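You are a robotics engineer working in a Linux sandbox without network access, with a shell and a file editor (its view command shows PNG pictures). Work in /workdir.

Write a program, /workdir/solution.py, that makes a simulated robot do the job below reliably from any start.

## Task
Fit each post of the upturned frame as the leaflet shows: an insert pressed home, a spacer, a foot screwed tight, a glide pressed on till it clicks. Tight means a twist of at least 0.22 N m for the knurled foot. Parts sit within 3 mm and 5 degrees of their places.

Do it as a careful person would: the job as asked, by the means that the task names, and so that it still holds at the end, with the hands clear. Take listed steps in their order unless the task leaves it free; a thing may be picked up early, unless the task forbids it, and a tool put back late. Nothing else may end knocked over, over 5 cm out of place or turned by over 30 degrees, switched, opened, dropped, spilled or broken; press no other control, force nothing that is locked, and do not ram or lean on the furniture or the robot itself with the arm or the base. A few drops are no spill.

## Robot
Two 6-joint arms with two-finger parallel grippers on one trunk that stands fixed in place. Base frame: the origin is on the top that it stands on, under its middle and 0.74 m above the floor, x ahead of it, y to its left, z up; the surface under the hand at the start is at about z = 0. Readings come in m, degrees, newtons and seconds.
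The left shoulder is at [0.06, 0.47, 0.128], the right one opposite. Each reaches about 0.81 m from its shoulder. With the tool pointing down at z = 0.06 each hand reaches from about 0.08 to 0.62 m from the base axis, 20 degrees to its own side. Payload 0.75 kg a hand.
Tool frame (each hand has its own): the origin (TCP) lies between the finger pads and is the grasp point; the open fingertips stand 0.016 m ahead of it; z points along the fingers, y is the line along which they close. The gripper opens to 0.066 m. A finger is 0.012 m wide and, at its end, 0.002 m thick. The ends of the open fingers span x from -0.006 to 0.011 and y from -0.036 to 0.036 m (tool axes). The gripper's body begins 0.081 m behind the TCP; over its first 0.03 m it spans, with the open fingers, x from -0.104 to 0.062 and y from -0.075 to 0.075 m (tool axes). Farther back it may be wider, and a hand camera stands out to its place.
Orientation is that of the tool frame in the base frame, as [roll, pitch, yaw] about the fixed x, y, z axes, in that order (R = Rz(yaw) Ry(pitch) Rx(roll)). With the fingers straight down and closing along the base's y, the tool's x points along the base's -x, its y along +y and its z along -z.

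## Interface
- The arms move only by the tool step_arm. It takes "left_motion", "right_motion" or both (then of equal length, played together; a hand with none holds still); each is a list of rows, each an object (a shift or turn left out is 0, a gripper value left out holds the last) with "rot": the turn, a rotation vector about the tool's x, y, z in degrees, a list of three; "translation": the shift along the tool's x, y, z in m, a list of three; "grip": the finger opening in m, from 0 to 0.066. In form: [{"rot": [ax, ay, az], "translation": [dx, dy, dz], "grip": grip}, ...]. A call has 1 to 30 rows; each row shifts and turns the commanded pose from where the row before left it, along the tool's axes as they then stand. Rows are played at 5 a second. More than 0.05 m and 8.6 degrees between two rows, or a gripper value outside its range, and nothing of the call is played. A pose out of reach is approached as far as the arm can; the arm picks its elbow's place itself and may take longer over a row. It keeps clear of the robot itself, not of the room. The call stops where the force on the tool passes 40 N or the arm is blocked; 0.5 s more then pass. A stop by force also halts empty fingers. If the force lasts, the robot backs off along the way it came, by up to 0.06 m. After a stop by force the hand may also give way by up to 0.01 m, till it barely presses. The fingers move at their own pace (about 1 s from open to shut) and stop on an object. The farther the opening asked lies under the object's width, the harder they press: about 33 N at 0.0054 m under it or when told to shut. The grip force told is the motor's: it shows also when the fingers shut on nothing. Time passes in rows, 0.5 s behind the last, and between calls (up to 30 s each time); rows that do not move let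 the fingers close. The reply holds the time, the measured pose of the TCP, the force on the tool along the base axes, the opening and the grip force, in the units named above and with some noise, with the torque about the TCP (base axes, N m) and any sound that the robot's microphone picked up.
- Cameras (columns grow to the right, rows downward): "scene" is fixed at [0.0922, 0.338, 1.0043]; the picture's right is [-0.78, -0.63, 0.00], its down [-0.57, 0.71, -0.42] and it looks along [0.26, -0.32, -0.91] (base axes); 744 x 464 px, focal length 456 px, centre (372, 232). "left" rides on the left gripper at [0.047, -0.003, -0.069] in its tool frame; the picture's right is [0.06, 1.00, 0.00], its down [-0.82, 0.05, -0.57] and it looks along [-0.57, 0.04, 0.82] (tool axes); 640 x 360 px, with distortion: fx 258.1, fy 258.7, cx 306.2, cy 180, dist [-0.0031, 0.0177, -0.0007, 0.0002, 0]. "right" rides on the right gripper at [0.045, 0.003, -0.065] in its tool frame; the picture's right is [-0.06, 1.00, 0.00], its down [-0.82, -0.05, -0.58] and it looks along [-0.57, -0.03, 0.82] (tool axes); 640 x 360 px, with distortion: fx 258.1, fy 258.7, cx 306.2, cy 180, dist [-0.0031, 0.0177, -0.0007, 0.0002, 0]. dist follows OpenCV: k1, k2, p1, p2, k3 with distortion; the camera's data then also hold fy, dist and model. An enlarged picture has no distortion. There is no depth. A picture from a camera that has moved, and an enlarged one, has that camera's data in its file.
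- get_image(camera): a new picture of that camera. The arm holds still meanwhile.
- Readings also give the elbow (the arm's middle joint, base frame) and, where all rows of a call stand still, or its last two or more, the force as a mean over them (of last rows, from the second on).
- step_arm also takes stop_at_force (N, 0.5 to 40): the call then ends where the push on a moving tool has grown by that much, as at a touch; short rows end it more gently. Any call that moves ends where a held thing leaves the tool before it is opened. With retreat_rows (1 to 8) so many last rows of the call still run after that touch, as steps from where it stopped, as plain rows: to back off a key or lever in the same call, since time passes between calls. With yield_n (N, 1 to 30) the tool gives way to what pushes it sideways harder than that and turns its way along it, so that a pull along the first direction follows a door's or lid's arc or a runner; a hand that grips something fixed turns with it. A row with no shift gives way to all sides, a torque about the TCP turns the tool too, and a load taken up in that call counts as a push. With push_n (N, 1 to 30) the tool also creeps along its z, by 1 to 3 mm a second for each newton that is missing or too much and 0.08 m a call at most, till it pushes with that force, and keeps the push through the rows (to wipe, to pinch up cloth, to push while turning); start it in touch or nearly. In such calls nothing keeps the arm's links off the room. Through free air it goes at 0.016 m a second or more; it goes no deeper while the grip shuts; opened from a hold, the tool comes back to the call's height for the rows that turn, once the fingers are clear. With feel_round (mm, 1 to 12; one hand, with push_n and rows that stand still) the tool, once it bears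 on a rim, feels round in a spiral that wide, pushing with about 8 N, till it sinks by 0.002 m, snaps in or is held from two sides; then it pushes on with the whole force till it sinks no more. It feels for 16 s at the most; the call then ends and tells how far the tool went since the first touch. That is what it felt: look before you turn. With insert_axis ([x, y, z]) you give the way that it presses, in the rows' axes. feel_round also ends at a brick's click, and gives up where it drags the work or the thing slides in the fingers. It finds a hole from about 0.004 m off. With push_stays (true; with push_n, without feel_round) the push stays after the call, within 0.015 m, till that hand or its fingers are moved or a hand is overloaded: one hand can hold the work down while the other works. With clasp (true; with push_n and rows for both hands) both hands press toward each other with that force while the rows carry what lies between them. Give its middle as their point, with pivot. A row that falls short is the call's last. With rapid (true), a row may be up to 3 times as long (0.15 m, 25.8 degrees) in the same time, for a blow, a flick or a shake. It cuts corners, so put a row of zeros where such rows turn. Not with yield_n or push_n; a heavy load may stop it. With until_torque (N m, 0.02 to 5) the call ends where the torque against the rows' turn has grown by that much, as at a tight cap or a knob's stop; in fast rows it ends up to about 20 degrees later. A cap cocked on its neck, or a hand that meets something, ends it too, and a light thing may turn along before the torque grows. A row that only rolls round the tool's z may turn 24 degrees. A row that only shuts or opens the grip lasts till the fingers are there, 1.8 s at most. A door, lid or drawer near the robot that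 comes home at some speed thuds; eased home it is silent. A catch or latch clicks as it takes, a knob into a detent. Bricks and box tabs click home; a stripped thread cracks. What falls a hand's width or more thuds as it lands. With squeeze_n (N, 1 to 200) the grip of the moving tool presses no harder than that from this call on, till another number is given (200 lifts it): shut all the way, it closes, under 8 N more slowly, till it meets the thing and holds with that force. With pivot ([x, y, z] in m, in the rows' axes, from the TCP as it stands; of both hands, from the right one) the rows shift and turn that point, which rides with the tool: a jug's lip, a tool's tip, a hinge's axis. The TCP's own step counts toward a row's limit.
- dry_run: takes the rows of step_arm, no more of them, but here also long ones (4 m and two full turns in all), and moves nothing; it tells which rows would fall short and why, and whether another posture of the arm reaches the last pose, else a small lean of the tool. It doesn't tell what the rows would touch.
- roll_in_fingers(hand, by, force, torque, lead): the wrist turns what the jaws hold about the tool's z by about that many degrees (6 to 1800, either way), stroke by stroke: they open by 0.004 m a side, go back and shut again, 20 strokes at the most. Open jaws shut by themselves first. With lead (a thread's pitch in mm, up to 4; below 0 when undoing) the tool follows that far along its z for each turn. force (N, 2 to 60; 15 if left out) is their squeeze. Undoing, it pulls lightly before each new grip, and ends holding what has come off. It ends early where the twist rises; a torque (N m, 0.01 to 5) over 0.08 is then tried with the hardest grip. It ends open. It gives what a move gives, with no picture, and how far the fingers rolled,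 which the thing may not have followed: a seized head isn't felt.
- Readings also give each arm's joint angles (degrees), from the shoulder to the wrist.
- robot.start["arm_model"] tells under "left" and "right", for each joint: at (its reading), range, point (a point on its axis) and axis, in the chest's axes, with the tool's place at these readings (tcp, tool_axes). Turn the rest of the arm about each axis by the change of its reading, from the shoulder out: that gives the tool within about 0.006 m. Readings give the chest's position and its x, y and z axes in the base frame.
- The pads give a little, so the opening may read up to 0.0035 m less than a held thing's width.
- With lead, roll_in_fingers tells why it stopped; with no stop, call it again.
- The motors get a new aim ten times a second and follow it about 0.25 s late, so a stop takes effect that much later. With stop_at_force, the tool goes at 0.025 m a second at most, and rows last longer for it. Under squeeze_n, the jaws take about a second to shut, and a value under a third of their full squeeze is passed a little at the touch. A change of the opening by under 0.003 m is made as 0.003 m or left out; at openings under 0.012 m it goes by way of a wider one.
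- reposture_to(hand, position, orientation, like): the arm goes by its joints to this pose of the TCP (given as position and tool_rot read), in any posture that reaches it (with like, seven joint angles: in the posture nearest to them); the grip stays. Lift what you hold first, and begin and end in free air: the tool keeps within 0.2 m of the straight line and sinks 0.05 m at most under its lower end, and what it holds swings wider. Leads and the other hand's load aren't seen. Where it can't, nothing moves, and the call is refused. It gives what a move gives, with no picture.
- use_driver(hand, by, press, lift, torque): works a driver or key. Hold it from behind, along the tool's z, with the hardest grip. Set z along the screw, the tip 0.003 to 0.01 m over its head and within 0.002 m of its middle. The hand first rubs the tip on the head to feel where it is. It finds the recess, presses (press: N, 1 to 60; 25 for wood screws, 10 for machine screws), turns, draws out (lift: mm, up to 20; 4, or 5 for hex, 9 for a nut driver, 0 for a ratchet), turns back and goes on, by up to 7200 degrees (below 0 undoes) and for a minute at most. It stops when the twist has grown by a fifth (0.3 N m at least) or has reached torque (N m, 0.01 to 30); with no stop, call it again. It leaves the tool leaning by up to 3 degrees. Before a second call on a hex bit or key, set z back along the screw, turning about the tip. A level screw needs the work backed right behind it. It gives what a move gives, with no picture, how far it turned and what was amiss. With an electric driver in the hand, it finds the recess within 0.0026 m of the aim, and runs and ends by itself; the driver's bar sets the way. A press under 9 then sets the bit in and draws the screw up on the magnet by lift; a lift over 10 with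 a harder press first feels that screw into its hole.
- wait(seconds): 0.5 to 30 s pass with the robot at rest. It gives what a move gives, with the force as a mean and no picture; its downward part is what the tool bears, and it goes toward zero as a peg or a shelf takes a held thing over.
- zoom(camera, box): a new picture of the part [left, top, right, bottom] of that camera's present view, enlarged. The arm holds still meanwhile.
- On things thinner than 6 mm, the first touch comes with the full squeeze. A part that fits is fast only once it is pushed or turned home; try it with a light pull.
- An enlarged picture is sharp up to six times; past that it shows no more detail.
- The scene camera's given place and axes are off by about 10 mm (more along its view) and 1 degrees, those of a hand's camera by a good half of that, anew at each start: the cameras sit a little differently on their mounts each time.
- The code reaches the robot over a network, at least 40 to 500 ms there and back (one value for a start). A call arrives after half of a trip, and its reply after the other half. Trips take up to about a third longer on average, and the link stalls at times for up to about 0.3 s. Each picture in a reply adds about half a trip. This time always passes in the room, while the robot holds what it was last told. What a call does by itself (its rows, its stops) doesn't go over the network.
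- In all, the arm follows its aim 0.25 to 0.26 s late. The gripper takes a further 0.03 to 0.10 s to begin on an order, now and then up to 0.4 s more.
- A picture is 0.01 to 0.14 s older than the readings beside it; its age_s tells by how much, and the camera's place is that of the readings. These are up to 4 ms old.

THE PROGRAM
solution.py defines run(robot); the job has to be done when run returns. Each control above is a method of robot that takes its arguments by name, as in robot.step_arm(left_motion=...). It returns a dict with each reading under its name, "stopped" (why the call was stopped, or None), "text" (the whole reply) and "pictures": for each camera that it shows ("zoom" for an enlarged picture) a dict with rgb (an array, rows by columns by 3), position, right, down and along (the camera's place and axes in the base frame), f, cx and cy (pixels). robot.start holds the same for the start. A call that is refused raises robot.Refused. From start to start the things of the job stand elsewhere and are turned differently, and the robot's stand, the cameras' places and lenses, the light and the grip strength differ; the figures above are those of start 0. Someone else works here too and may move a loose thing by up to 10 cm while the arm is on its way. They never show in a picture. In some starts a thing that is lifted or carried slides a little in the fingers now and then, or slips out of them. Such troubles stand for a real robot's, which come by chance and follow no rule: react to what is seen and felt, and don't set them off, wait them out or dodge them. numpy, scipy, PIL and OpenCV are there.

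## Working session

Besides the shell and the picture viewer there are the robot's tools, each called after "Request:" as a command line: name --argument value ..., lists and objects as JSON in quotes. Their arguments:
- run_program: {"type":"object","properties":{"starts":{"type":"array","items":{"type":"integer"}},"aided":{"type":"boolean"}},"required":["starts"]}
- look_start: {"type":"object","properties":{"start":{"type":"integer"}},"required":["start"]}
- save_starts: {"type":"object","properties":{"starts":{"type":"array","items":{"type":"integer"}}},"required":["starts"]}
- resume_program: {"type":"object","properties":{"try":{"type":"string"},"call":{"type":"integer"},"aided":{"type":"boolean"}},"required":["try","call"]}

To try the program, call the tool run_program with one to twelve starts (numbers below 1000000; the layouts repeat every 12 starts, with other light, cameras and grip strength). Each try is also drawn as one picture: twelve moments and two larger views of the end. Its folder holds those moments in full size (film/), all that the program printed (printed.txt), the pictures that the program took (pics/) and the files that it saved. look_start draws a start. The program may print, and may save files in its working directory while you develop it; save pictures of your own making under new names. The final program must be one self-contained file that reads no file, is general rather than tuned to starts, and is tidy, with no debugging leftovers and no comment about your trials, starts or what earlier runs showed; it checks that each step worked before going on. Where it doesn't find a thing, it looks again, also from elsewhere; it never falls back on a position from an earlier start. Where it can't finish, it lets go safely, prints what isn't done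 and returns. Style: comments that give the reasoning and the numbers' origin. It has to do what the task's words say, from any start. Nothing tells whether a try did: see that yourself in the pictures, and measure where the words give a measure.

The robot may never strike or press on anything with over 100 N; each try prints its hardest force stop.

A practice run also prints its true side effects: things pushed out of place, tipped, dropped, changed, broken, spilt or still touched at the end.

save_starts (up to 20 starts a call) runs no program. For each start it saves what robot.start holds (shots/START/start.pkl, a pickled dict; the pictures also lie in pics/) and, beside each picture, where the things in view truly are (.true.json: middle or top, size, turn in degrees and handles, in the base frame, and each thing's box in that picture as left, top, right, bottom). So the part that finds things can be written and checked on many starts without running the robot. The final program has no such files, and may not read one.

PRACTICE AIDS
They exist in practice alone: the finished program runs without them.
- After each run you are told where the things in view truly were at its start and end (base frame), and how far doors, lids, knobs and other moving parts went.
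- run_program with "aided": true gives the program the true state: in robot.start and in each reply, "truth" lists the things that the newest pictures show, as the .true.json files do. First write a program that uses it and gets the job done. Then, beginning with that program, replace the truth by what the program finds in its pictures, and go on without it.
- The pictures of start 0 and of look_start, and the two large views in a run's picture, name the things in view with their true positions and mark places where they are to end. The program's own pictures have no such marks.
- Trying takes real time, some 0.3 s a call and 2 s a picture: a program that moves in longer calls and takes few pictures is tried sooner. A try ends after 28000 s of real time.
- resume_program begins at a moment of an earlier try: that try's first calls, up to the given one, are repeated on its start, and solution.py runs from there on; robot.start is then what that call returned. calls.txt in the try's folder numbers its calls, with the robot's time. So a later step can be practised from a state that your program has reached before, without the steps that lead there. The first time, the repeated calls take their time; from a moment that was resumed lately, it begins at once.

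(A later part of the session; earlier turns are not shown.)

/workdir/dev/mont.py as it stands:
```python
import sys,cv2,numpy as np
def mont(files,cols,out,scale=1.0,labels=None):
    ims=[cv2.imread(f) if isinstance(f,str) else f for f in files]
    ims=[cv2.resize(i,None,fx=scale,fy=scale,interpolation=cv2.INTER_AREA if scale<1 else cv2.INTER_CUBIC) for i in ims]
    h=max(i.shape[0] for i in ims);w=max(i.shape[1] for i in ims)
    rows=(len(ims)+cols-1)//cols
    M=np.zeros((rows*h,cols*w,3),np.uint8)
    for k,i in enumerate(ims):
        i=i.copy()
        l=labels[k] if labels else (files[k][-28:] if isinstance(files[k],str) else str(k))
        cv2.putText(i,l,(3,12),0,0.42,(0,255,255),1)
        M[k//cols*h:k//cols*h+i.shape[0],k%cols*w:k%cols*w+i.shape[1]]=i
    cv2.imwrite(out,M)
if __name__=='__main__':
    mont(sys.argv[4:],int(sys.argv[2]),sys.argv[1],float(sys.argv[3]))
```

```bash
cd /workdir; cat runs/003*/printed.txt | cut -c1-200; ls runs/003*
```

```text
/workdir/runs/003_start4 True 2
 0 t 0.0 [0.3788, 0.4302, 0.2934] [179.9, -1.1, 180.0] F [0.3, 0.2, 0.4] T [0.01, 0.0, 0.0] g 0.066 0.1 q [7.1, -5.3, 0.0, 83.6, 0.0, 102.8, 7.0] 
zero 1 t 0.8 [0.3788, 0.4298, 0.2934] [-180.0, -1.1, 180.0] F [-0.2, 0.3, -0.6] T [0.05, -0.03, 0.03] g 0.066 0.0 q [7.1, -5.3, 0.0, 83.6, 0.1, 102.8, 7.0] 
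zero 2 t 1.6 [0.3788, 0.4298, 0.2934] [-180.0, -1.1, 180.0] F [-0.5, 0.7, 0.1] T [0.04, -0.04, 0.02] g 0.066 0.1 q [7.1, -5.3, 0.0, 83.6, 0.1, 102.8, 7.0] 
zero 3 t 2.5 [0.3788, 0.4299, 0.2935] [-180.0, -1.1, 180.0] F [0.3, 0.3, -0.8] T [0.02, -0.04, 0.01] g 0.066 0.0 q [7.1, -5.3, 0.0, 83.6, 0.1, 102.8, 7.0] 
ax0 1 4 t 3.3 [0.3788, 0.4299, 0.2935] [-180.0, -1.1, 180.0] F [0.9, -0.3, -0.8] T [0.01, -0.01, 0.0] g 0.066 0.1 q [7.1, -5.3, 0.0, 83.6, 0.1, 102.8, 7.0] 
ax0 1 5 t 4.1 [0.3787, 0.4299, 0.2934] [-180.0, -1.1, 180.0] F [2.8, -1.0, 1.3] T [0.04, 0.0, 0.02] g 0.066 0.1 q [7.1, -5.3, 0.0, 83.6, 0.1, 102.8, 7.0] 
ax0 1 6 t 4.9 [0.3783, 0.4298, 0.2914] [-180.0, -1.3, -180.0] F [2.6, -0.1, 1.1] T [0.06, 0.03, 0.0] g 0.066 0.2 q [7.1, -5.3, 0.0, 84.0, 0.1, 102.7, 7.0] 
ax0 1 7 t 5.7 [0.377, 0.4306, 0.2912] [179.9, -1.3, -180.0] F [2.0, -0.2, 2.0] T [0.01, 0.03, 0.02] g 0.066 0.0 q [7.1, -5.6, 0.0, 84.4, 0.1, 102.6, 7.0] 
ax0 1 8 t 6.6 [0.3752, 0.4305, 0.2912] [179.9, -1.3, -180.0] F [2.4, 0.3, 1.3] T [-0.02, 0.03, 0.0] g 0.066 0.2 q [7.1, -6.0, 0.0, 84.8, 0.0, 102.5, 7.0] 
ax0 1 9 t 7.4 [0.3751, 0.4305, 0.2911] [179.9, -1.3, -180.0] F [2.6, -0.7, 1.8] T [-0.01, 0.06, 0.01] g 0.066 0.1 q [7.1, -6.0, 0.0, 84.8, 0.0, 102.5, 7.1] 
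ax0 1 10 t 8.2 [0.3748, 0.4306, 0.291] [179.9, -1.3, -180.0] F [2.0, 0.1, 1.6] T [0.02, 0.03, -0.02] g 0.066 0.0 q [7.1, -6.0, 0.0, 84.9, 0.0, 102.5, 7.1] 
ax0 1 11 t 9.0 [0.3743, 0.4306, 0.2917] [179.9, -1.2, -180.0] F [2.5, -0.8, 2.0] T [-0.03, -0.01, -0.06] g 0.066 0.1 q [7.1, -6.2, 0.0, 84.9, 0.0, 102.5, 7.1] 
ax0 -1 12 t 9.9 [0.3739, 0.4307, 0.2914] [179.9, -1.2, -180.0] F [1.3, 0.3, 1.1] T [-0.03, 0.0, -0.02] g 0.066 0.1 q [7.1, -6.2, 0.0, 85.1, 0.0, 102.5, 7.1] 
ax0 -1 13 t 10.7 [0.3738, 0.4307, 0.2914] [179.9, -1.2, -180.0] F [0.1, 0.5, 0.0] T [-0.01, 0.01, -0.03] g 0.066 0.0 q [7.1, -6.3, 0.0, 85.1, 0.0, 102.5, 7.1] 
ax0 -1 14 t 11.5 [0.3738, 0.4307, 0.2914] [179.9, -1.2, -180.0] F [-0.3, -0.4, 1.1] T [-0.03, -0.01, -0.02] g 0.066 0.1 q [7.1, -6.3, 0.0, 85.1, 0.0, 102.5, 7.1] 
ax0 -1 15 t 12.3 [0.3739, 0.4307, 0.2915] [179.9, -1.2, -180.0] F [-1.9, 1.3, -1.0] T [-0.03, 0.02, -0.03] g 0.066 0.2 q [7.1, -6.3, 0.0, 85.0, 0.0, 102.5, 7.1] 
ax0 -1 16 t 13.2 [0.3746, 0.4307, 0.2932] [179.9, -1.0, -180.0] F [-2.7, 1.2, -1.6] T [0.0, -0.05, -0.03] g 0.066 0.1 q [7.1, -6.2, 0.0, 84.6, 0.0, 102.7, 7.1] 
ax0 -1 17 t 14.0 [0.3752, 0.4305, 0.2931] [179.9, -1.0, -180.0] F [-2.1, 1.0, -2.1] T [-0.04, 0.0, -0.02] g 0.066 0.1 q [7.1, -6.1, 0.0, 84.5, 0.0, 102.7, 7.1] 
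ax0 -1 18 t 14.8 [0.3765, 0.4306, 0.2934] [179.9, -1.0, -180.0] F [-1.7, 0.2, -2.4] T [-0.03, -0.04, 0.01] g 0.066 0.1 q [7.1, -5.8, 0.0, 84.2, 0.0, 102.7, 7.0] 
ax0 -1 19 t 15.6 [0.3773, 0.4306, 0.293] [179.9, -1.0, -180.0] F [-2.4, 1.2, -1.3] T [-0.02, -0.01, -0.04] g 0.066 0.1 q [7.1, -5.7, 0.0, 84.1, 0.0, 102.7, 7.0] 
ax1 1 20 t 16.4 [0.3776, 0.4306, 0.293] [179.9, -1.0, -180.0] F [-2.6, 0.8, -1.5] T [-0.03, -0.01, 0.02] g 0.066 0.2 q [7.1, -5.7, 0.0, 84.1, 0.0, 102.7, 7.0] 
ax1 1 21 t 17.3 [0.3777, 0.4306, 0.2931] [179.9, -1.0, -180.0] F [-1.8, 0.9, -1.0] T [-0.07, -0.03, 0.0] g 0.066 0.0 q [7.1, -5.7, 0.0, 84.0, 0.0, 102.7, 7.0] 
ax1 1 22 t 18.1 [0.3777, 0.4308, 0.2932] [179.9, -1.0, 179.9] F [-1.2, -0.3, -1.6] T [-0.01, -0.05, 0.03] g 0.066 0.1 q [7.1, -5.7, 0.0, 84.0, 0.0, 102.7, 6.9] 
ax1 1 23 t 19.0 [0.3778, 0.4309, 0.2932] [179.9, -1.0, 179.9] F [-1.0, -0.2, -1.7] T [-0.04, -0.04, 0.03] g 0.066 0.1 q [7.1, -5.7, 0.0, 84.0, 0.0, 102.7, 6.9] 
ax1 1 24 t 19.8 [0.3778, 0.4324, 0.2936] [179.9, -1.0, 179.9] F [-0.8, 0.0, -1.1] T [0.0, 0.0, 0.01] g 0.066 0.1 q [6.7, -5.7, 0.0, 84.0, 0.0, 102.7, 6.6] 
ax1 1 25 t 20.6 [0.3779, 0.4344, 0.2934] [179.9, -1.0, -180.0] F [-0.4, -0.9, -0.2] T [-0.05, -0.01, 0.01] g 0.066 0.1 q [6.4, -5.7, 0.0, 84.0, 0.0, 102.7, 6.3] 
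ax1 1 26 t 21.4 [0.3779, 0.4348, 0.2935] [179.9, -1.0, 179.9] F [-1.0, 0.5, -1.5] T [-0.03, -0.06, 0.0] g 0.066 0.0 q [6.3, -5.7, 0.0, 84.0, 0.0, 102.7, 6.2] 
ax1 1 27 t 22.2 [0.3782, 0.4358, 0.2934] [179.9, -1.0, 179.9] F [0.5, -0.3, -0.4] T [-0.04, -0.06, 0.06] g 0.066 0.2 q [6.1, -5.6, 0.0, 84.0, 0.0, 102.7, 6.0] 
ax1 -1 28 t 23.1 [0.3782, 0.4359, 0.2935] [179.9, -1.0, 179.9] F [-0.7, -0.8, -0.4] T [-0.05, -0.03, 0.01] g 0.066 0.0 q [6.1, -5.6, 0.0, 84.0, 0.0, 102.7, 6.0] 
ax1 -1 29 t 23.9 [0.3782, 0.4359, 0.2935] [179.9, -1.0, 179.9] F [-1.1, -0.2, -0.8] T [0.01, -0.04, 0.02] g 0.066 0.0 q [6.1, -5.6, 0.0, 83.9, 0.0, 102.7, 6.0] 
ax1 -1 30 t 24.7 [0.3781, 0.4359, 0.2935] [179.9, -1.0, 179.9] F [-1.3, 0.6, -2.5] T [0.0, -0.05, -0.03] g 0.066 0.1 q [6.1, -5.6, 0.0, 83.9, 0.0, 102.7, 6.0] 
ax1 -1 31 t 25.5 [0.3782, 0.4358, 0.2936] [179.9, -1.0, -180.0] F [-1.2, 0.8, -0.9] T [0.01, 0.0, -0.06] g 0.066 0.0 q [6.1, -5.6, 0.0, 83.9, 0.0, 102.8, 6.1] 
ax1 -1 32 t 26.4 [0.3781, 0.4346, 0.2937] [179.9, -1.0, -180.0] F [-0.9, 0.8, -1.9] T [-0.03, -0.01, -0.03] g 0.066 0.1 q [6.3, -5.6, 0.0, 83.9, 0.0, 102.8, 6.3] 
ax1 -1 33 t 27.2 [0.3778, 0.4331, 0.2939] [179.9, -1.0, -180.0] F [-2.4, 0.4, -0.6] T [0.0, -0.08, -0.04] g 0.066 0.1 q [6.6, -5.6, 0.0, 83.9, 0.0, 102.8, 6.6] 
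ax1 -1 34 t 28.0 [0.3777, 0.4319, 0.2939] [179.9, -1.0, -180.0] F [0.4, 0.6, -0.8] T [0.0, -0.02, -0.04] g 0.066 0.1 q [6.8, -5.6, 0.0, 83.9, 0.0, 102.8, 6.8] 
ax1 -1 35 t 28.8 [0.3778, 0.4316, 0.294] [179.9, -1.0, -180.0] F [-1.0, 0.0, -0.4] T [-0.01, 0.01, -0.01] g 0.066 0.1 q [6.9, -5.6, 0.0, 83.9, 0.0, 102.8, 6.9] 
ax2 1 36 t 29.6 [0.3778, 0.4315, 0.2939] [179.9, -1.0, -180.0] F [-0.8, -0.7, 0.6] T [-0.01, 0.03, -0.01] g 0.066 0.1 q [6.9, -5.6, 0.0, 83.9, 0.0, 102.8, 6.9] 
ax2 1 37 t 30.5 [0.3778, 0.4315, 0.2939] [179.9, -0.9, -180.0] F [-0.8, 0.9, 0.1] T [-0.03, 0.05, -0.01] g 0.066 0.1 q [6.9, -5.6, 0.0, 83.8, 0.0, 102.8, 6.9] 
ax2 1 38 t 31.3 [0.3793, 0.4312, 0.2936] [179.9, -0.6, 180.0] F [0.3, 0.0, 2.1] T [0.03, 0.04, -0.03] g 0.066 0.1 q [6.9, -5.6, 0.0, 83.9, 0.0, 102.3, 6.9] 
ax2 1 39 t 32.1 [0.3794, 0.4314, 0.292] [179.9, -0.6, 180.0] F [0.4, -0.4, 0.6] T [0.02, 0.03, -0.04] g 0.066 0.1 q [6.9, -5.6, 0.0, 84.2, 0.0, 102.1, 6.9] 
ax2 1 40 t 32.9 [0.3798, 0.431, 0.2911] [179.9, -0.6, 180.0] F [-0.4, 0.4, 0.6] T [0.03, 0.03, -0.02] g 0.066 0.0 q [6.9, -5.6, 0.0, 84.4, 0.0, 101.8, 6.9] 
ax2 1 41 t 33.8 [0.3799, 0.431, 0.2894] [179.9, -0.7, 180.0] F [1.1, 0.8, 0.6] T [-0.03, 0.01, -0.02] g 0.066 0.2 q [6.9, -5.6, 0.0, 84.7, 0.0, 101.6, 6.9] 
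ax2 1 42 t 34.6 [0.3798, 0.4311, 0.2886] [179.9, -0.7, 180.0] F [1.0, 0.5, 1.7] T [0.03, 0.0, -0.04] g 0.066 0.0 q [6.9, -5.6, 0.0, 84.8, 0.0, 101.5, 6.9] 
ax2 1 43 t 35.4 [0.38, 0.431, 0.2876] [179.9, -0.7, 180.0] F [0.7, 1.1, 0.4] T [-0.02, 0.01, -0.02] g 0.066 0.1 q [6.9, -5.6, 0.0, 85.0, 0.0, 101.3, 6.9] 
ax2 -1 44 t 36.2 [0.38, 0.431, 0.2875] [179.9, -0.7, 180.0] F [1.0, 0.8, 0.7] T [0.03, 0.0, -0.04] g 0.066 0.0 q [6.9, -5.6, 0.0, 85.0, 0.0, 101.3, 6.9] 
ax2 -1 45 t 37.0 [0.3797, 0.431, 0.2874] [179.9, -0.8, 180.0] F [1.0, 1.4, 0.3] T [0.0, -0.03, 0.01] g 0.066 0.0 q [7.0, -5.6, 0.0, 85.0, 0.0, 101.4, 6.9] 
ax2 -1 46 t 37.9 [0.3784, 0.4311, 0.2878] [179.8, -1.2, -180.0] F [-0.8, 0.4, -1.2] T [-0.02, 0.0, -0.06] g 0.066 0.1 q [7.0, -5.6, 0.0, 85.0, 0.0, 101.8, 6.9] 
ax2 -1 47 t 38.7 [0.3779, 0.4311, 0.2879] [179.8, -1.3, -180.0] F [-1.6, 0.0, -1.7] T [-0.01, -0.04, -0.01] g 0.066 0.0 q [7.0, -5.6, 0.0, 85.0, 0.0, 101.9, 6.9] 
ax2 -1 48 t 39.5 [0.3778, 0.4311, 0.2879] [179.8, -1.3, -180.0] F [-0.2, -0.7, -1.6] T [-0.01, -0.02, -0.01] g 0.066 0.0 q [7.0, -5.6, 0.0, 85.0, 0.0, 102.0, 6.9] 
ax2 -1 49 t 40.3 [0.3777, 0.4314, 0.2892] [179.8, -1.3, -180.0] F [-2.0, 0.6, -0.6] T [-0.01, -0.06, -0.01] g 0.066 0.0 q [7.0, -5.6, 0.0, 84.7, 0.0, 102.2, 6.9] 
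ax2 -1 50 t 41.2 [0.3777, 0.4314, 0.2896] [179.8, -1.2, 180.0] F [-1.4, 0.9, -2.2] T [-0.01, -0.07, 0.03] g 0.066 0.0 q [7.0, -5.6, 0.0, 84.7, 0.0, 102.3, 6.9] 
ax2 -1 51 t 42.0 [0.3777, 0.4313, 0.2923] [179.8, -1.1, 180.0] F [-3.0, 0.7, -2.0] T [0.01, -0.02, -0.06] g 0.066 0.0 q [7.0, -5.6, 0.0, 84.2, 0.0, 102.6, 6.9] 
real 29.92948865890503
(array([ 3.8, -0.4,  1.3]), array([ 0.6   , -0.0005, -0.1   ]))
 52 t 43.8 [0.3038, 0.2996, 0.2513] [179.4, 0.0, 179.9] F [1.8, -1.5, 0.7] T [0.0, 0.04, -0.06] g 0.066 0.0 q [35.3, -11.4, 0.0, 98.1, -0.4, 93.6, 35.1] 
(array([ 0.7, -0.2, -0.7]), array([ 0.2   , -0.1   ,  0.0002]))
 53 t 44.7 [0.3007, 0.2998, 0.2493] [179.8, 0.1, 180.0] F [2.0, -1.6, 0.3] T [0.02, 0.02, 0.0] g 0.066 0.1 q [35.4, -12.1, 0.0, 99.2, -0.3, 92.9, 35.4] 
(array([-0.4, -0.4, -0.8]), array([-0.0998, -0.2001,  0.0998]))
 54 t 45.5 [0.2996, 0.2996, 0.2492] [-179.9, 0.2, -179.9] F [2.0, -0.6, 1.8] T [0.03, 0.0, -0.03] g 0.066 0.2 q [35.5, -12.4, 0.0, 99.6, -0.1, 92.7, 35.5] 
(array([-1.6,  0.1, -1. ]), array([0.1   , 0.0001, 0.1   ]))
 55 t 46.4 [0.2984, 0.3001, 0.249] [179.9, 0.0, -179.9] F [1.8, -0.2, 0.0] T [-0.01, -0.04, -0.03] g 0.066 0.1 q [35.5, -12.5, 0.0, 99.6, 0.0, 93.0, 35.5] 
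wait 56 t 49.0 [0.2983, 0.3001, 0.2492] [180.0, 0.0, -179.9] F [1.7, -0.7, 0.4] T [0.0, -0.06, -0.02] g 0.066 0.0 q [35.5, -12.5, 0.0, 99.6, 0.0, 93.0, 35.5] 
(array([-3.7,  3.6,  0.6]), array([0.1396, 0.4249, 0.5007]))
 57 t 51.2 [0.2963, 0.2036, 0.2006] [-179.8, -0.4, 135.5] F [-1.4, 1.7, -0.3] T [0.04, -0.01, 0.04] g 0.066 0.0 q [48.3, -0.1, 0.0, 95.5, 0.2, 85.1, 3.7] 
(array([ 0.5, -1.1,  0.9]), array([-0.0004, -0.4243, -0.0992]))
 58 t 52.0 [0.3005, 0.1989, 0.2009] [179.7, 0.3, 134.9] F [-1.7, 2.7, -0.5] T [0.03, 0.03, 0.04] g 0.066 0.2 q [48.6, 0.6, 0.0, 94.5, -0.3, 84.6, 3.5] 
(array([ 0.2, -2.6,  1.2]), array([-0.142 , -0.1408, -0.5   ]))
 59 t 52.9 [0.3002, 0.1974, 0.2012] [-180.0, 0.2, 134.5] F [-1.7, 0.6, -0.6] T [0.06, -0.02, 0.03] g 0.066 0.1 q [48.6, 0.8, 0.0, 94.3, 0.0, 84.8, 3.1] 
(array([ 1. , -2.1,  1.2]), array([-0.2129, -0.2114, -0.4   ]))
 60 t 53.7 [0.301, 0.1979, 0.2012] [180.0, 0.3, 134.6] F [0.0, -1.3, 0.3] T [0.0, 0.02, 0.0] g 0.066 0.0 q [48.5, 0.8, 0.0, 94.3, 0.0, 84.7, 3.0] 
wait 61 t 56.4 [0.3011, 0.1981, 0.201] [180.0, 0.3, 134.6] F [0.0, -0.6, 0.8] T [0.04, 0.05, 0.01] g 0.066 0.0 q [48.4, 0.8, 0.0, 94.3, 0.0, 84.7, 3.0] 
(array([ 5.6,  7.2, -5.4]), array([0.574 , 0.8388, 0.517 ]))
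 62 t 58.2 [0.4056, 0.0572, 0.2146] [-179.8, 24.0, 135.6] F [-1.4, 1.6, -2.0] T [0.03, 0.05, -0.01] g 0.066 0.1 q [51.0, 19.8, 0.0, 68.8, -2.7, 67.5, 7.0] 
(array([-1.3, -1.8, -3.1]), array([ 0.3406,  0.0832, -0.116 ]))
 63 t 59.0 [0.3987, 0.0482, 0.2169] [179.8, 24.7, 134.8] F [-0.5, 1.4, -1.2] T [0.04, 0.0, 0.0] g 0.066 0.1 q [52.4, 19.9, 0.0, 68.4, -3.5, 67.2, 7.9] 
(array([-1.3, -1.7, -1.8]), array([ 0.2697,  0.0127, -0.1158]))
 64 t 60.0 [0.3987, 0.0483, 0.2182] [179.8, 24.8, 134.8] F [-0.8, 0.6, -0.8] T [0.04, 0.0, 0.0] g 0.066 0.2 q [52.4, 19.9, 0.0, 68.2, -3.5, 67.4, 7.9] 
(array([-1.4, -3.1, -1.3]), array([-0.064 ,  0.0641, -0.1423]))
 65 t 60.8 [0.3986, 0.0469, 0.2187] [-179.9, 25.0, 134.9] F [0.1, -1.3, -0.7] T [-0.01, 0.01, 0.07] g 0.066 0.0 q [52.4, 19.9, 0.0, 68.2, -3.3, 67.1, 7.9] 
wait 66 t 63.5 [0.3987, 0.047, 0.2191] [-179.9, 25.1, 134.9] F [1.5, -1.8, 0.7] T [0.02, 0.01, 0.04] g 0.066 0.1 q [52.4, 19.9, 0.0, 68.2, -3.3, 67.1, 7.9] 
(array([ 2.1, -5.9, -1.9]), array([-1.7965, -0.8078,  0.4874]))
 67 t 67.1 [0.2521, 0.4441, 0.0981] [-178.2, 0.8, -179.5] F [1.7, -0.6, 0.2] T [0.0, -0.02, 0.06] g 0.066 0.1 q [5.9, -26.9, 0.0, 141.5, 1.9, 64.4, 5.6] 
(array([-3.3,  0.5, -1. ]), array([-0.099 ,  0.4003, -0.2996]))
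 68 t 67.9 [0.2467, 0.4505, 0.099] [-179.9, -0.4, 179.7] F [0.6, -0.9, -0.9] T [-0.04, -0.06, 0.05] g 0.066 0.1 q [5.8, -27.3, 0.0, 141.5, 0.2, 66.2, 5.3] 
(array([-3.3,  1.3, -0.7]), array([ 0.0007,  0.4   , -0.2   ]))
 69 t 68.7 [0.2467, 0.4513, 0.0993] [-180.0, -0.4, 179.8] F [-0.5, -0.4, -1.3] T [-0.03, 0.03, -0.03] g 0.066 0.0 q [5.6, -27.3, 0.0, 141.5, 0.1, 66.3, 5.3] 
(array([-0.3,  1.5,  1.3]), array([0. , 0. , 0.1]))
 70 t 69.5 [0.2497, 0.4515, 0.1013] [180.0, 0.0, -179.9] F [-1.5, 0.9, -0.9] T [0.0, 0.01, 0.0] g 0.066 0.0 q [5.6, -27.1, 0.0, 140.9, 0.0, 66.2, 5.7] 
wait 71 t 72.1 [0.2501, 0.4515, 0.1016] [180.0, 0.1, -179.8] F [-0.2, 0.0, -1.3] T [-0.01, 0.03, -0.02] g 0.066 0.1 q [5.6, -27.1, 0.0, 140.8, 0.0, 66.2, 5.8] 
real 51.280675649642944
calls.txt
film
film.png
log.pkl
pics
printed.txt
solution.py
```

```bash
cd /workdir
cat > dev/base.py <<'E'
import numpy as np, pickle, os, time
from scipy.spatial.transform import Rotation as Rot
np.set_printoptions(precision=4,suppress=True,linewidth=160)
def rv(v): return Rot.from_rotvec(v).as_matrix()
def logr(R): return Rot.from_matrix(R).as_rotvec()
def rpy(a): return Rot.from_euler('xyz',a,degrees=True).as_matrix()
def toolR(az,tilt=0.):
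    """az: heading (deg) of tool -x when vertical; tilt outward along az"""
    return rv([0,0,np.radians(az)])@rv([0,-np.radians(tilt),0])@np.diag([-1.,1,-1])
class Dev:
    def __init__(s,robot):
        s.r=robot; s.last=robot.start; s.log=[]; s.truth=robot.start.get('truth'); s.n=0
        s.log.append(('start',{},{k:v for k,v in robot.start.items() if k!='pictures'}))
        s.cmd={h:s.pose(h) for h in ('left','right')}
    def call(s,name,**kw):
        r=getattr(s.r,name)(**kw); s.n+=1
        if 'left_position' in r: s.last=r
        if r.get('truth'): s.truth=r['truth']
        rec={k:v for k,v in r.items() if k!='pictures'}
        rec['pictures']={c:{a:b for a,b in p.items() if a!='rgb'} for c,p in r.get('pictures',{}).items()}
        rec['cmd']=dict(s.cmd)
        s.log.append((name,kw,rec))
        return r
    def save(s): pickle.dump(s.log,open('log.pkl','wb'))
    def pose(s,h): return np.array(s.last[h+'_position']),rpy(s.last[h+'_tool_rot'])
    def rows(s,p0,R0,p1,R1,v=0.03,w=6,grip=None,n=None):
        d=logr(R0.T@R1); n=n or int(max(1,np.ceil(np.linalg.norm(p1-p0)/v),np.ceil(np.degrees(np.linalg.norm(d))/w)))
        out=[]
        for k in range(n):
            Rk=R0@rv(d*k/n)
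            row={'translation':(Rk.T@(p1-p0)/n).tolist(),'rot':np.degrees(d/n).tolist()}
            if grip is not None: row['grip']=grip
            out.append(row)
        return out
    def move(s,h,p,R=None,v=0.03,w=6,grip=None,still=0,**kw):
        p0,R0=s.cmd[h]; p=np.array(p,float); R=R0 if R is None else R
        rows=s.rows(p0,R0,p,R,v,w,grip)+[{}]*still
        s.cmd[h]=(p,R)
        for i in range(0,len(rows),30): r=s.call('step_arm',**{h+'_motion':rows[i:i+30]},**kw)
        return r
    def err(s,h,p=None,R=None):
        if p is None: p,R=s.cmd[h]
        p0,R0=s.pose(h); return np.round((p0-p)*1000,1),np.round(np.degrees(logr(R0@R.T)),2)
    def show(s,h,tag=''):
        l=s.last; print(tag,s.n,'t',l['time'],l[h+'_position'],l[h+'_tool_rot'],'F',l[h+'_ft_force'],'T',l[h+'_torque'],'g',l[h+'_grip_width'],l[h+'_finger_force'],'err',*s.err(h),l['stopped'] or '')
E
cat > dev/e2.py <<'E'
def run(robot):
    t0=time.time()
    d=Dev(robot); h='left'
    fr=[t for t in d.truth if 'frame' in t['name']][0]; c=np.array(fr['centre']); c[2]=0
    rng=np.random.default_rng(1)
    sh=np.array([0.06,0.47,0.128])
    k=0
    p,R=d.cmd[h]; d.move(h,[p[0],p[1],0.28])
    while k<26:
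        az=rng.uniform(-130,50); tilt=rng.choice([0,0,-15,-25,20]); z=rng.uniform(0.19,0.3)
        R=toolR(az,tilt)@rv([rng.normal()*0.08,0,0])
        al=R@np.array([-0.57+0.1,0.04,0.82+0.07])
        tgt=c+[rng.normal()*0.04,rng.normal()*0.04,0.08]
        cam=tgt-al*(z+0.07-0.08)/-al[2]
        p=cam-R@np.array([0.047,0,-0.069])
        w=p-0.2*R[:,2]; dist=np.linalg.norm(w-sh)
        if dist>0.59 or np.hypot(*(w-sh)[:2])<0.17 or p[0]>0.44 or p[0]<0.13 or p[2]<0.19: continue
        d.move(h,p,R,still=2); d.call('wait',seconds=0.5); d.call('get_image',camera=h); k+=1
        print(k,round(az),tilt,*d.err(h),d.last['left_joint angles'],d.last['stopped'])
    print('real',time.time()-t0)
    d.save()
E
cat dev/base.py dev/e2.py > solution.py
```

```text
(no output)
```

Request:
run_program --starts '[4,16,6]' --aided true

```text
start 4: the program ran to its end; ended at 129 s after 79 calls; force stops 0; side effects: none; picture: runs/004_start4/film.png
truly, at the start (base frame, m): upturned stool frame middle [0.312, 0.229, 0.06], turned -89.0 degrees; brass spacer middle [0.554, 0.518, 0.006], turned -83.0 degrees; brass spacer middle [0.435, 0.508, 0.006], turned 111.0 degrees; brass spacer middle [0.327, 0.439, 0.006], turned -56.0 degrees; brass spacer middle [0.234, 0.477, 0.006], turned 116.0 degrees; push-in insert middle [0.457, 0.56, 0.015], turned 176.0 degrees; knurled foot middle [0.466, 0.15, 0.02], turned 10.0 degrees; rubber glide middle [0.137, -0.076, 0.006], turned 177.0 degrees; push-in insert middle [0.476, 0.391, 0.015], turned 142.0 degrees; knurled foot middle [0.218, 0.026, 0.02], turned -7.0 degrees; rubber glide middle [0.539, -0.054, 0.006], turned -140.0 degrees; push-in insert middle [0.171, 0.323, 0.015], turned -35.0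 degrees; knurled foot middle [0.138, 0.219, 0.02], turned 114.0 degrees; rubber glide middle [0.464, 0.286, 0.006], turned 43.0 degrees; push-in insert middle [0.243, 0.424, 0.015], turned -175.0 degrees; knurled foot middle [0.441, 0.027, 0.02], turned 150.0 degrees
truly, at the end (base frame, m): upturned stool frame middle [0.312, 0.229, 0.06], turned -89.0 degrees; brass spacer middle [0.435, 0.508, 0.006], turned 111.0 degrees; brass spacer middle [0.327, 0.439, 0.006], turned -56.0 degrees; brass spacer middle [0.234, 0.477, 0.006], turned 116.0 degrees; push-in insert middle [0.457, 0.56, 0.015], turned 176.0 degrees; knurled foot middle [0.466, 0.15, 0.02], turned 10.0 degrees; rubber glide middle [0.137, -0.076, 0.006], turned 177.0 degrees; push-in insert middle [0.476, 0.391, 0.015], turned 142.0 degrees; knurled foot middle [0.218, 0.026, 0.02], turned -7.0 degrees; rubber glide middle [0.539, -0.054, 0.006], turned -140.0 degrees; push-in insert middle [0.171, 0.323, 0.015], turned -35.0 degrees; knurled foot middle [0.138, 0.219, 0.02], turned 114.0 degrees; rubber glide middle [0.464, 0.286, 0.006], turned 43.0 degrees; push-in insert middle [0.243, 0.424, 0.015], turned -175.0 degrees; knurled foot middle [0.441, 0.027, 0.02], turned 150.0 degrees; rubber glide middle [0.437, -0.07, 0.006], turned 2.0 degrees
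1 -38 -25 [0.3 1.  1.9] [ 0.73 -0.43  0.38] [43.0, 19.0, 0.0, 74.3, -4.8, 112.3, 3.4] None
2 19 20 [ 1.8  0.6 -6.4] [ 1.16 -0.87 -0.08] [85.1, -6.4, 0.0, 95.8, -20.8, 94.7, 102.5] None
3 -57 0 [-1.2  0.9 -0.5] [ 0.64 -0.45  0.14] [46.0, -12.3, 0.0, 106.4, -1.9, 85.9, -11.1] None
4 -43 0 [-0.5  0.5 -6.1] [ 1.31 -0.26 -0.14] [65.3, -15.7, 0.0, 95.1, -9.1, 104.9, 20.3] None
5 -101 20 [-2.7  0.2  1. ] [ 0.01  0.06 -0.14] [-4.6, 5.4, 0.0, 68.1, 20.7, 110.4, -99.2] None
6 10 0 [-0.7  0.  -3.7] [ 0.78 -0.78  0.1 ] [68.2, -2.2, 0.0, 81.1, -0.4, 98.6, 78.0] None
7 -119 -25 [ 1.5 -1.6 -2. ] [ 0.93 -0.59  0.15] [64.3, -4.8, 0.0, 96.2, -24.8, 98.9, -57.3] None
8 21 -15 [ 1.7 -1.5 -1.9] [ 0.74 -0.14 -0.65] [40.3, -3.5, 0.0, 94.0, 12.6, 97.0, 61.7] None
9 -7 -15 [ 1.   1.6 -1.3] [ 0.8  -0.19  0.59] [45.3, 12.8, 0.0, 67.2, 6.3, 114.3, 40.4] None
10 -115 0 [ 2.7 -1.1 -1.6] [ 0.58 -0.17 -0.28] [34.8, -13.2, 0.0, 93.6, -0.7, 99.8, -81.0] None
11 -129 20 [-1.   1.  -0.9] [0.27 0.02 0.15] [-2.9, -2.9, 0.0, 85.5, 18.4, 106.7, -126.8] None
12 -91 -25 [-0.1  0.6 -2.3] [ 0.49 -0.23 -0.24] [53.9, -3.8, 0.0, 91.6, -22.6, 107.0, -43.1] None
13 31 -25 [ 2.5 -1.5 -2.3] [ 0.71  0.31 -0.81] [25.0, 2.0, 0.0, 92.3, 22.1, 97.5, 56.7] None
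14 35 20 [-1.2 -0.7 -3.8] [ 0.87 -0.49 -0.48] [83.7, 21.2, 0.0, 48.3, -20.1, 121.4, 110.0] None
15 -92 20 [-1.2 -0.3 -0.1] [-0.2   0.15 -0.05] [-6.1, -8.7, 0.0, 87.9, 20.2, 107.1, -93.9] None
16 -62 -25 [-0.2 -1.7 -1.8] [ 0.53  0.06 -0.42] [45.2, 17.8, 0.0, 65.2, -4.5, 122.4, -18.3] None
17 -83 0 [ 1.2 -2.3 -2.4] [ 0.73 -0.19  0.15] [47.7, -22.1, 0.0, 111.4, -9.2, 85.3, -34.7] None
18 1 -15 [-1.1  0.9 -2.1] [ 0.63  0.   -1.02] [36.5, -3.7, 0.0, 96.0, 11.6, 97.8, 37.1] None
19 -68 -25 [ 2.4 -1.2 -3.5] [ 0.6  -0.43  0.38] [54.0, -5.8, 0.0, 99.4, -11.2, 109.9, -16.5] None
20 -84 0 [-0.4 -1.   0.8] [ 0.64 -0.36 -0.14] [34.5, -7.4, 0.0, 100.0, -1.3, 86.9, -49.3] None
21 -62 0 [ 2.8  0.8 -1.2] [ 0.34 -0.22 -0.12] [39.4, -23.4, 0.0, 111.7, 1.5, 92.6, -23.0] None
22 21 -25 [-0.1 -0.3 -2.8] [ 0.48  0.08 -0.87] [29.6, 29.7, 0.0, 53.3, 21.9, 110.4, 55.8] None
23 -93 -25 [ 2.4 -1.2 -5.5] [ 1.2  -0.11  0.6 ] [59.9, 8.0, 0.0, 88.6, -17.8, 103.2, -34.9] None
24 -6 -25 [ 1.1 -2.5 -3.5] [ 0.58 -0.06 -0.91] [39.3, 2.8, 0.0, 90.0, 8.8, 111.3, 32.9] None
25 -106 20 [-0.8 -1.1 -0.1] [-0.26 -0.19  0.11] [-13.1, -10.4, 0.0, 90.6, 19.5, 107.0, -114.3] None
26 -103 -15 [-0.3 -0.1 -3.3] [ 0.32 -0.39 -0.41] [51.8, 5.6, 0.0, 73.7, -10.7, 112.8, -54.4] None
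real 103.67424035072327

start 16: the program ran to its end; ended at 126 s after 79 calls; force stops 0; side effects: none; picture: runs/004_start16/film.png
truly, at the start (base frame, m): upturned stool frame middle [0.312, 0.229, 0.06], turned -89.0 degrees; brass spacer middle [0.554, 0.518, 0.006], turned -83.0 degrees; brass spacer middle [0.435, 0.508, 0.006], turned 111.0 degrees; brass spacer middle [0.327, 0.439, 0.006], turned -56.0 degrees; brass spacer middle [0.234, 0.477, 0.006], turned 116.0 degrees; push-in insert middle [0.457, 0.56, 0.015], turned 176.0 degrees; knurled foot middle [0.466, 0.15, 0.02], turned 10.0 degrees; rubber glide middle [0.137, -0.076, 0.006], turned 177.0 degrees; push-in insert middle [0.476, 0.391, 0.015], turned 142.0 degrees; knurled foot middle [0.218, 0.026, 0.02], turned -7.0 degrees; rubber glide middle [0.539, -0.054, 0.006], turned -140.0 degrees; push-in insert middle [0.171, 0.323, 0.015], turned -35.0 degrees; knurled foot middle [0.138, 0.219, 0.02], turned 114.0 degrees; rubber glide middle [0.464, 0.286, 0.006], turned 43.0 degrees; push-in insert middle [0.243, 0.424, 0.015], turned -175.0 degrees; knurled foot middle [0.441, 0.027, 0.02], turned 150.0 degrees
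truly, at the end (base frame, m): upturned stool frame middle [0.312, 0.229, 0.06], turned -89.0 degrees; brass spacer middle [0.554, 0.518, 0.006], turned -83.0 degrees; brass spacer middle [0.327, 0.439, 0.006], turned -56.0 degrees; brass spacer middle [0.234, 0.477, 0.006], turned 116.0 degrees; push-in insert middle [0.457, 0.56, 0.015], turned 176.0 degrees; knurled foot middle [0.466, 0.15, 0.02], turned 10.0 degrees; rubber glide middle [0.137, -0.076, 0.006], turned 177.0 degrees; push-in insert middle [0.476, 0.391, 0.015], turned 142.0 degrees; knurled foot middle [0.218, 0.026, 0.02], turned -7.0 degrees; rubber glide middle [0.539, -0.054, 0.006], turned -140.0 degrees; push-in insert middle [0.171, 0.323, 0.015], turned -35.0 degrees; knurled foot middle [0.138, 0.219, 0.02], turned 114.0 degrees; rubber glide middle [0.464, 0.286, 0.006], turned 43.0 degrees; push-in insert middle [0.243, 0.424, 0.015], turned -175.0 degrees; knurled foot middle [0.441, 0.027, 0.02], turned 150.0 degrees; rubber glide middle [0.437, -0.07, 0.006], turned 2.0 degrees
1 -38 -25 [ 0.5  1.2 -0.9] [ 0.8  -0.49  0.34] [42.9, 19.1, 0.0, 74.7, -4.9, 111.8, 3.4] None
2 19 20 [ 1.5 -0.1 -7.2] [ 1.57 -0.63  0.09] [85.1, -5.9, 0.0, 95.4, -20.6, 95.1, 102.5] None
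3 -57 0 [-1.4  0.3 -1.9] [ 0.95 -0.37  0.14] [46.2, -12.0, 0.0, 106.3, -2.1, 85.9, -10.9] None
4 -43 0 [ 0.9  0.3 -5.2] [ 1.45 -0.11 -0.04] [65.0, -15.5, 0.0, 94.6, -9.1, 105.3, 20.1] None
5 -101 20 [-0.8  0.5  0.1] [ 0.29 -0.09  0.2 ] [-4.5, 5.5, 0.0, 68.0, 20.3, 110.1, -98.9] None
6 10 0 [ 0.4  1.5 -3.9] [ 0.78 -0.78 -0.1 ] [68.0, -2.4, 0.0, 81.4, -0.3, 98.5, 77.6] None
7 -119 -25 [ 1.2 -1.8 -3.2] [ 1.06 -0.56  0.19] [64.4, -4.7, 0.0, 96.3, -24.8, 98.8, -57.1] None
8 21 -15 [ 1.7 -1.5 -3.7] [ 0.99 -0.26 -0.8 ] [40.5, -3.4, 0.0, 94.2, 12.4, 96.8, 61.6] None
9 -7 -15 [ 2.   1.2 -2.1] [ 0.88 -0.41  0.36] [45.4, 13.0, 0.0, 67.1, 6.0, 114.3, 40.1] None
10 -115 0 [ 1.7 -2.4 -0.9] [ 0.71 -0.13 -0.18] [35.2, -13.2, 0.0, 93.4, -0.7, 100.0, -80.5] None
11 -129 20 [ 0.1 -1.1 -0.2] [0.41 0.03 0.12] [-2.4, -2.7, 0.0, 85.2, 18.3, 106.6, -126.4] None
12 -91 -25 [ 0.7  2.1 -1.6] [ 0.59 -0.5  -0.17] [53.8, -4.0, 0.0, 91.8, -22.9, 106.9, -43.2] None
13 31 -25 [ 2.4 -1.3 -3.3] [ 0.79  0.   -0.96] [25.0, 1.9, 0.0, 92.6, 21.9, 97.2, 56.5] None
14 35 20 [-0.3 -0.1 -4.4] [ 1.21 -0.49 -0.37] [83.5, 21.4, 0.0, 48.2, -20.1, 121.7, 109.8] None
15 -92 20 [-0.2 -1.6 -0.1] [ 0.11  0.23 -0.09] [-5.7, -8.4, 0.0, 87.6, 19.9, 107.1, -93.6] None
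16 -62 -25 [ 0.8  0.3 -1.9] [ 0.53 -0.15 -0.5 ] [45.0, 17.5, 0.0, 65.6, -4.7, 122.1, -18.6] None
17 -83 0 [ 2.3 -0.8 -1.7] [ 0.74 -0.29  0.25] [47.4, -22.2, 0.0, 111.3, -9.2, 85.4, -34.9] None
18 1 -15 [-0.7  0.1 -1.9] [ 0.63 -0.2  -0.82] [36.6, -3.7, 0.0, 95.9, 11.6, 97.7, 37.4] None
19 -68 -25 [ 3.1 -1.7 -2.7] [ 0.76 -0.56  0.6 ] [54.1, -5.6, 0.0, 99.0, -11.2, 110.1, -16.3] None
20 -84 0 [ 0.9 -0.8  0.8] [ 0.35 -0.49 -0.04] [34.4, -7.5, 0.0, 100.0, -1.2, 86.6, -49.4] None
21 -62 0 [ 3.3  1.  -1.3] [ 0.57 -0.44 -0.32] [39.6, -23.4, 0.0, 111.7, 1.2, 92.5, -23.0] None
22 21 -25 [ 0.1 -1.3 -2.1] [ 0.81 -0.01 -0.69] [29.8, 29.9, 0.0, 52.8, 21.7, 110.7, 56.3] None
23 -93 -25 [ 2.6 -1.2 -5.1] [ 1.08 -0.37  0.37] [60.0, 7.8, 0.0, 88.8, -17.9, 103.0, -35.0] None
24 -6 -25 [ 2.4 -2.9 -4.3] [ 0.93 -0.2  -0.78] [39.3, 3.2, 0.0, 89.8, 8.6, 111.3, 33.1] None
25 -106 20 [-1.1 -0.7 -1.8] [0.03 0.12 0.17] [-13.0, -10.3, 0.0, 90.8, 19.2, 106.9, -114.2] None
26 -103 -15 [-0.7  1.2 -1.2] [ 0.65 -0.27 -0.36] [51.8, 5.7, 0.0, 73.2, -10.8, 113.5, -54.5] None
real 97.69113302230835

start 6: the program ran to its end; ended at 144 s after 79 calls; force stops 0; side effects: none; picture: runs/004_start6/film.png
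truly, at the start (base frame, m): upturned stool frame middle [0.323, 0.223, 0.06], turned -90.0 degrees; brass spacer middle [0.233, 0.424, 0.006], turned 39.0 degrees; brass spacer middle [0.655, 0.456, 0.006], turned -130.0 degrees; brass spacer middle [0.471, 0.345, 0.006], turned 166.0 degrees; brass spacer middle [0.516, 0.522, 0.006], turned -102.0 degrees; push-in insert middle [0.395, 0.471, 0.015], turned -5.0 degrees; knurled foot middle [0.139, 0.156, 0.02], turned 176.0 degrees; rubber glide middle [0.429, -0.024, 0.006], turned 77.0 degrees; push-in insert middle [0.259, 0.551, 0.015], turned 47.0 degrees; knurled foot middle [0.14, 0.017, 0.02], turned -89.0 degrees; rubber glide middle [0.442, -0.132, 0.006], turned -96.0 degrees; push-in insert middle [0.45, 0.538, 0.015], turned -62.0 degrees; knurled foot middle [0.462, 0.155, 0.02], turned 167.0 degrees; rubber glide middle [0.48, 0.071, 0.006], turned -173.0 degrees; push-in insert middle [0.393, 0.602, 0.015], turned 10.0 degrees; knurled foot middle [0.338, 0.016, 0.02], turned 65.0 degrees
truly, at the end (base frame, m): upturned stool frame middle [0.323, 0.223, 0.06], turned -90.0 degrees; brass spacer middle [0.233, 0.424, 0.006], turned 39.0 degrees; brass spacer middle [0.471, 0.345, 0.006], turned 166.0 degrees; brass spacer middle [0.516, 0.522, 0.006], turned -102.0 degrees; push-in insert middle [0.395, 0.471, 0.015], turned -5.0 degrees; knurled foot middle [0.139, 0.156, 0.02], turned 176.0 degrees; rubber glide middle [0.429, -0.024, 0.006], turned 77.0 degrees; push-in insert middle [0.259, 0.551, 0.015], turned 47.0 degrees; knurled foot middle [0.14, 0.017, 0.02], turned -89.0 degrees; rubber glide middle [0.442, -0.132, 0.006], turned -96.0 degrees; push-in insert middle [0.45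, 0.538, 0.015], turned -62.0 degrees; rubber glide middle [0.48, 0.071, 0.006], turned -173.0 degrees; push-in insert middle [0.393, 0.602, 0.015], turned 10.0 degrees; knurled foot middle [0.338, 0.016, 0.02], turned 65.0 degrees; rubber glide middle [0.608, -0.082, 0.006], turned -12.0 degrees; short tube middle [0.445, -0.33, 0.013], turned 0.0 degrees
1 -38 -25 [-0.3  0.6 -2.1] [ 0.38 -0.29  0.35] [42.5, 21.6, 0.0, 71.1, -4.6, 112.8, 2.9] None
2 19 20 [ 1.9 -0.7 -4.6] [ 1.37 -0.91 -0.11] [83.4, -4.7, 0.0, 93.5, -20.9, 94.8, 100.6] None
3 -57 0 [-1.8  1.6 -0.6] [ 0.53 -0.64  0.24] [45.3, -10.3, 0.0, 104.4, -2.0, 85.6, -11.8] None
4 -43 0 [ 2.4  2.  -7.6] [ 1.45 -0.25 -0.04] [63.1, -13.8, 0.0, 93.6, -9.2, 104.3, 18.4] None
5 -101 20 [-0.9 -1.4 -0.3] [-0.02 -0.13  0.13] [-3.4, 7.8, 0.0, 65.1, 20.8, 110.3, -97.6] None
6 10 0 [ 1.3  1.9 -4.3] [ 0.76 -0.68 -0.2 ] [66.5, -0.5, 0.0, 79.2, -0.1, 98.8, 76.0] None
7 -119 -25 [-0.4 -3.1 -2.7] [ 0.93 -0.38  0.43] [63.4, -2.8, 0.0, 93.9, -24.8, 98.8, -58.0] None
8 21 -15 [ 1.5 -2.  -3.2] [ 1.01 -0.04 -0.62] [40.0, -1.0, 0.0, 91.3, 12.5, 97.5, 61.5] None
9 -7 -15 [ 2.1  2.3 -1.7] [ 0.88 -0.4   0.56] [44.8, 15.6, 0.0, 63.3, 6.0, 115.5, 39.8] None
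10 -115 0 [ 1.4 -3.1 -1.4] [ 0.71 -0.13  0.12] [35.0, -10.8, 0.0, 91.2, -0.7, 99.8, -80.4] None
11 -129 20 [ 0.  -0.9 -0.1] [ 0.24 -0.19  0.22] [-1.5, -0.8, 0.0, 82.9, 18.6, 106.4, -125.3] None
12 -91 -25 [ 0.9  0.5 -1.6] [ 0.49 -0.5   0.03] [53.0, -1.6, 0.0, 89.0, -23.0, 106.9, -43.9] None
13 31 -25 [ 3.2 -1.6 -2.9] [ 0.58  0.35 -0.86] [25.0, 4.6, 0.0, 89.3, 22.3, 98.0, 56.9] None
14 35 20 [ 0.7 -1.8 -2.4] [ 0.73 -0.46 -0.41] [82.1, 23.9, 0.0, 43.6, -20.6, 122.7, 107.7] None
15 -92 20 [-2.  -0.9 -0.2] [0.01 0.23 0.11] [-4.6, -6.8, 0.0, 85.9, 20.2, 106.7, -92.3] None
16 -62 -25 [ 1.7  0.4 -0.1] [ 0.22 -0.21 -0.16] [44.4, 20.5, 0.0, 60.7, -4.8, 123.8, -19.2] None
17 -83 0 [ 1.1 -1.2 -2.9] [ 0.63 -0.2   0.45] [46.6, -20.1, 0.0, 109.7, -9.0, 84.7, -35.4] None
18 1 -15 [-1.7  0.2 -2.2] [ 0.73 -0.4  -0.75] [36.5, -1.5, 0.0, 93.4, 11.4, 97.9, 37.5] None
19 -68 -25 [ 3.6 -2.2 -2.3] [ 0.6  -0.43  0.48] [53.0, -3.4, 0.0, 96.4, -11.5, 110.2, -17.6] None
20 -84 0 [ 1.1 -1.6 -0.3] [ 0.65 -0.45 -0.04] [34.4, -4.9, 0.0, 97.4, -1.4, 86.8, -49.4] None
21 -62 0 [ 5.3 -0.1 -3.8] [ 0.52 -0.35  0.08] [38.8, -20.6, 0.0, 109.9, 1.4, 91.6, -23.4] None
22 21 -25 [-0.4 -2.4 -1.2] [ 0.51 -0.23 -0.52] [29.8, 33.3, 0.0, 46.7, 22.2, 112.7, 57.4] None
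23 -93 -25 [ 3.3 -0.3 -4.6] [ 0.88 -0.45  0.62] [58.9, 9.7, 0.0, 86.1, -18.3, 103.3, -36.0] None
24 -6 -25 [ 2.3 -3.1 -3.8] [ 0.66 -0.17 -0.55] [38.9, 5.4, 0.0, 86.8, 8.7, 111.9, 33.0] None
25 -106 20 [ 0.2  0.7 -0.3] [-0.36 -0.16 -0.09] [-11.9, -8.3, 0.0, 88.5, 19.7, 106.7, -113.3] None
26 -103 -15 [ 1.   1.8 -2.1] [ 0.32 -0.39  0.09] [50.7, 8.1, 0.0, 70.2, -10.9, 113.7, -55.2] None
real 105.39006328582764
```

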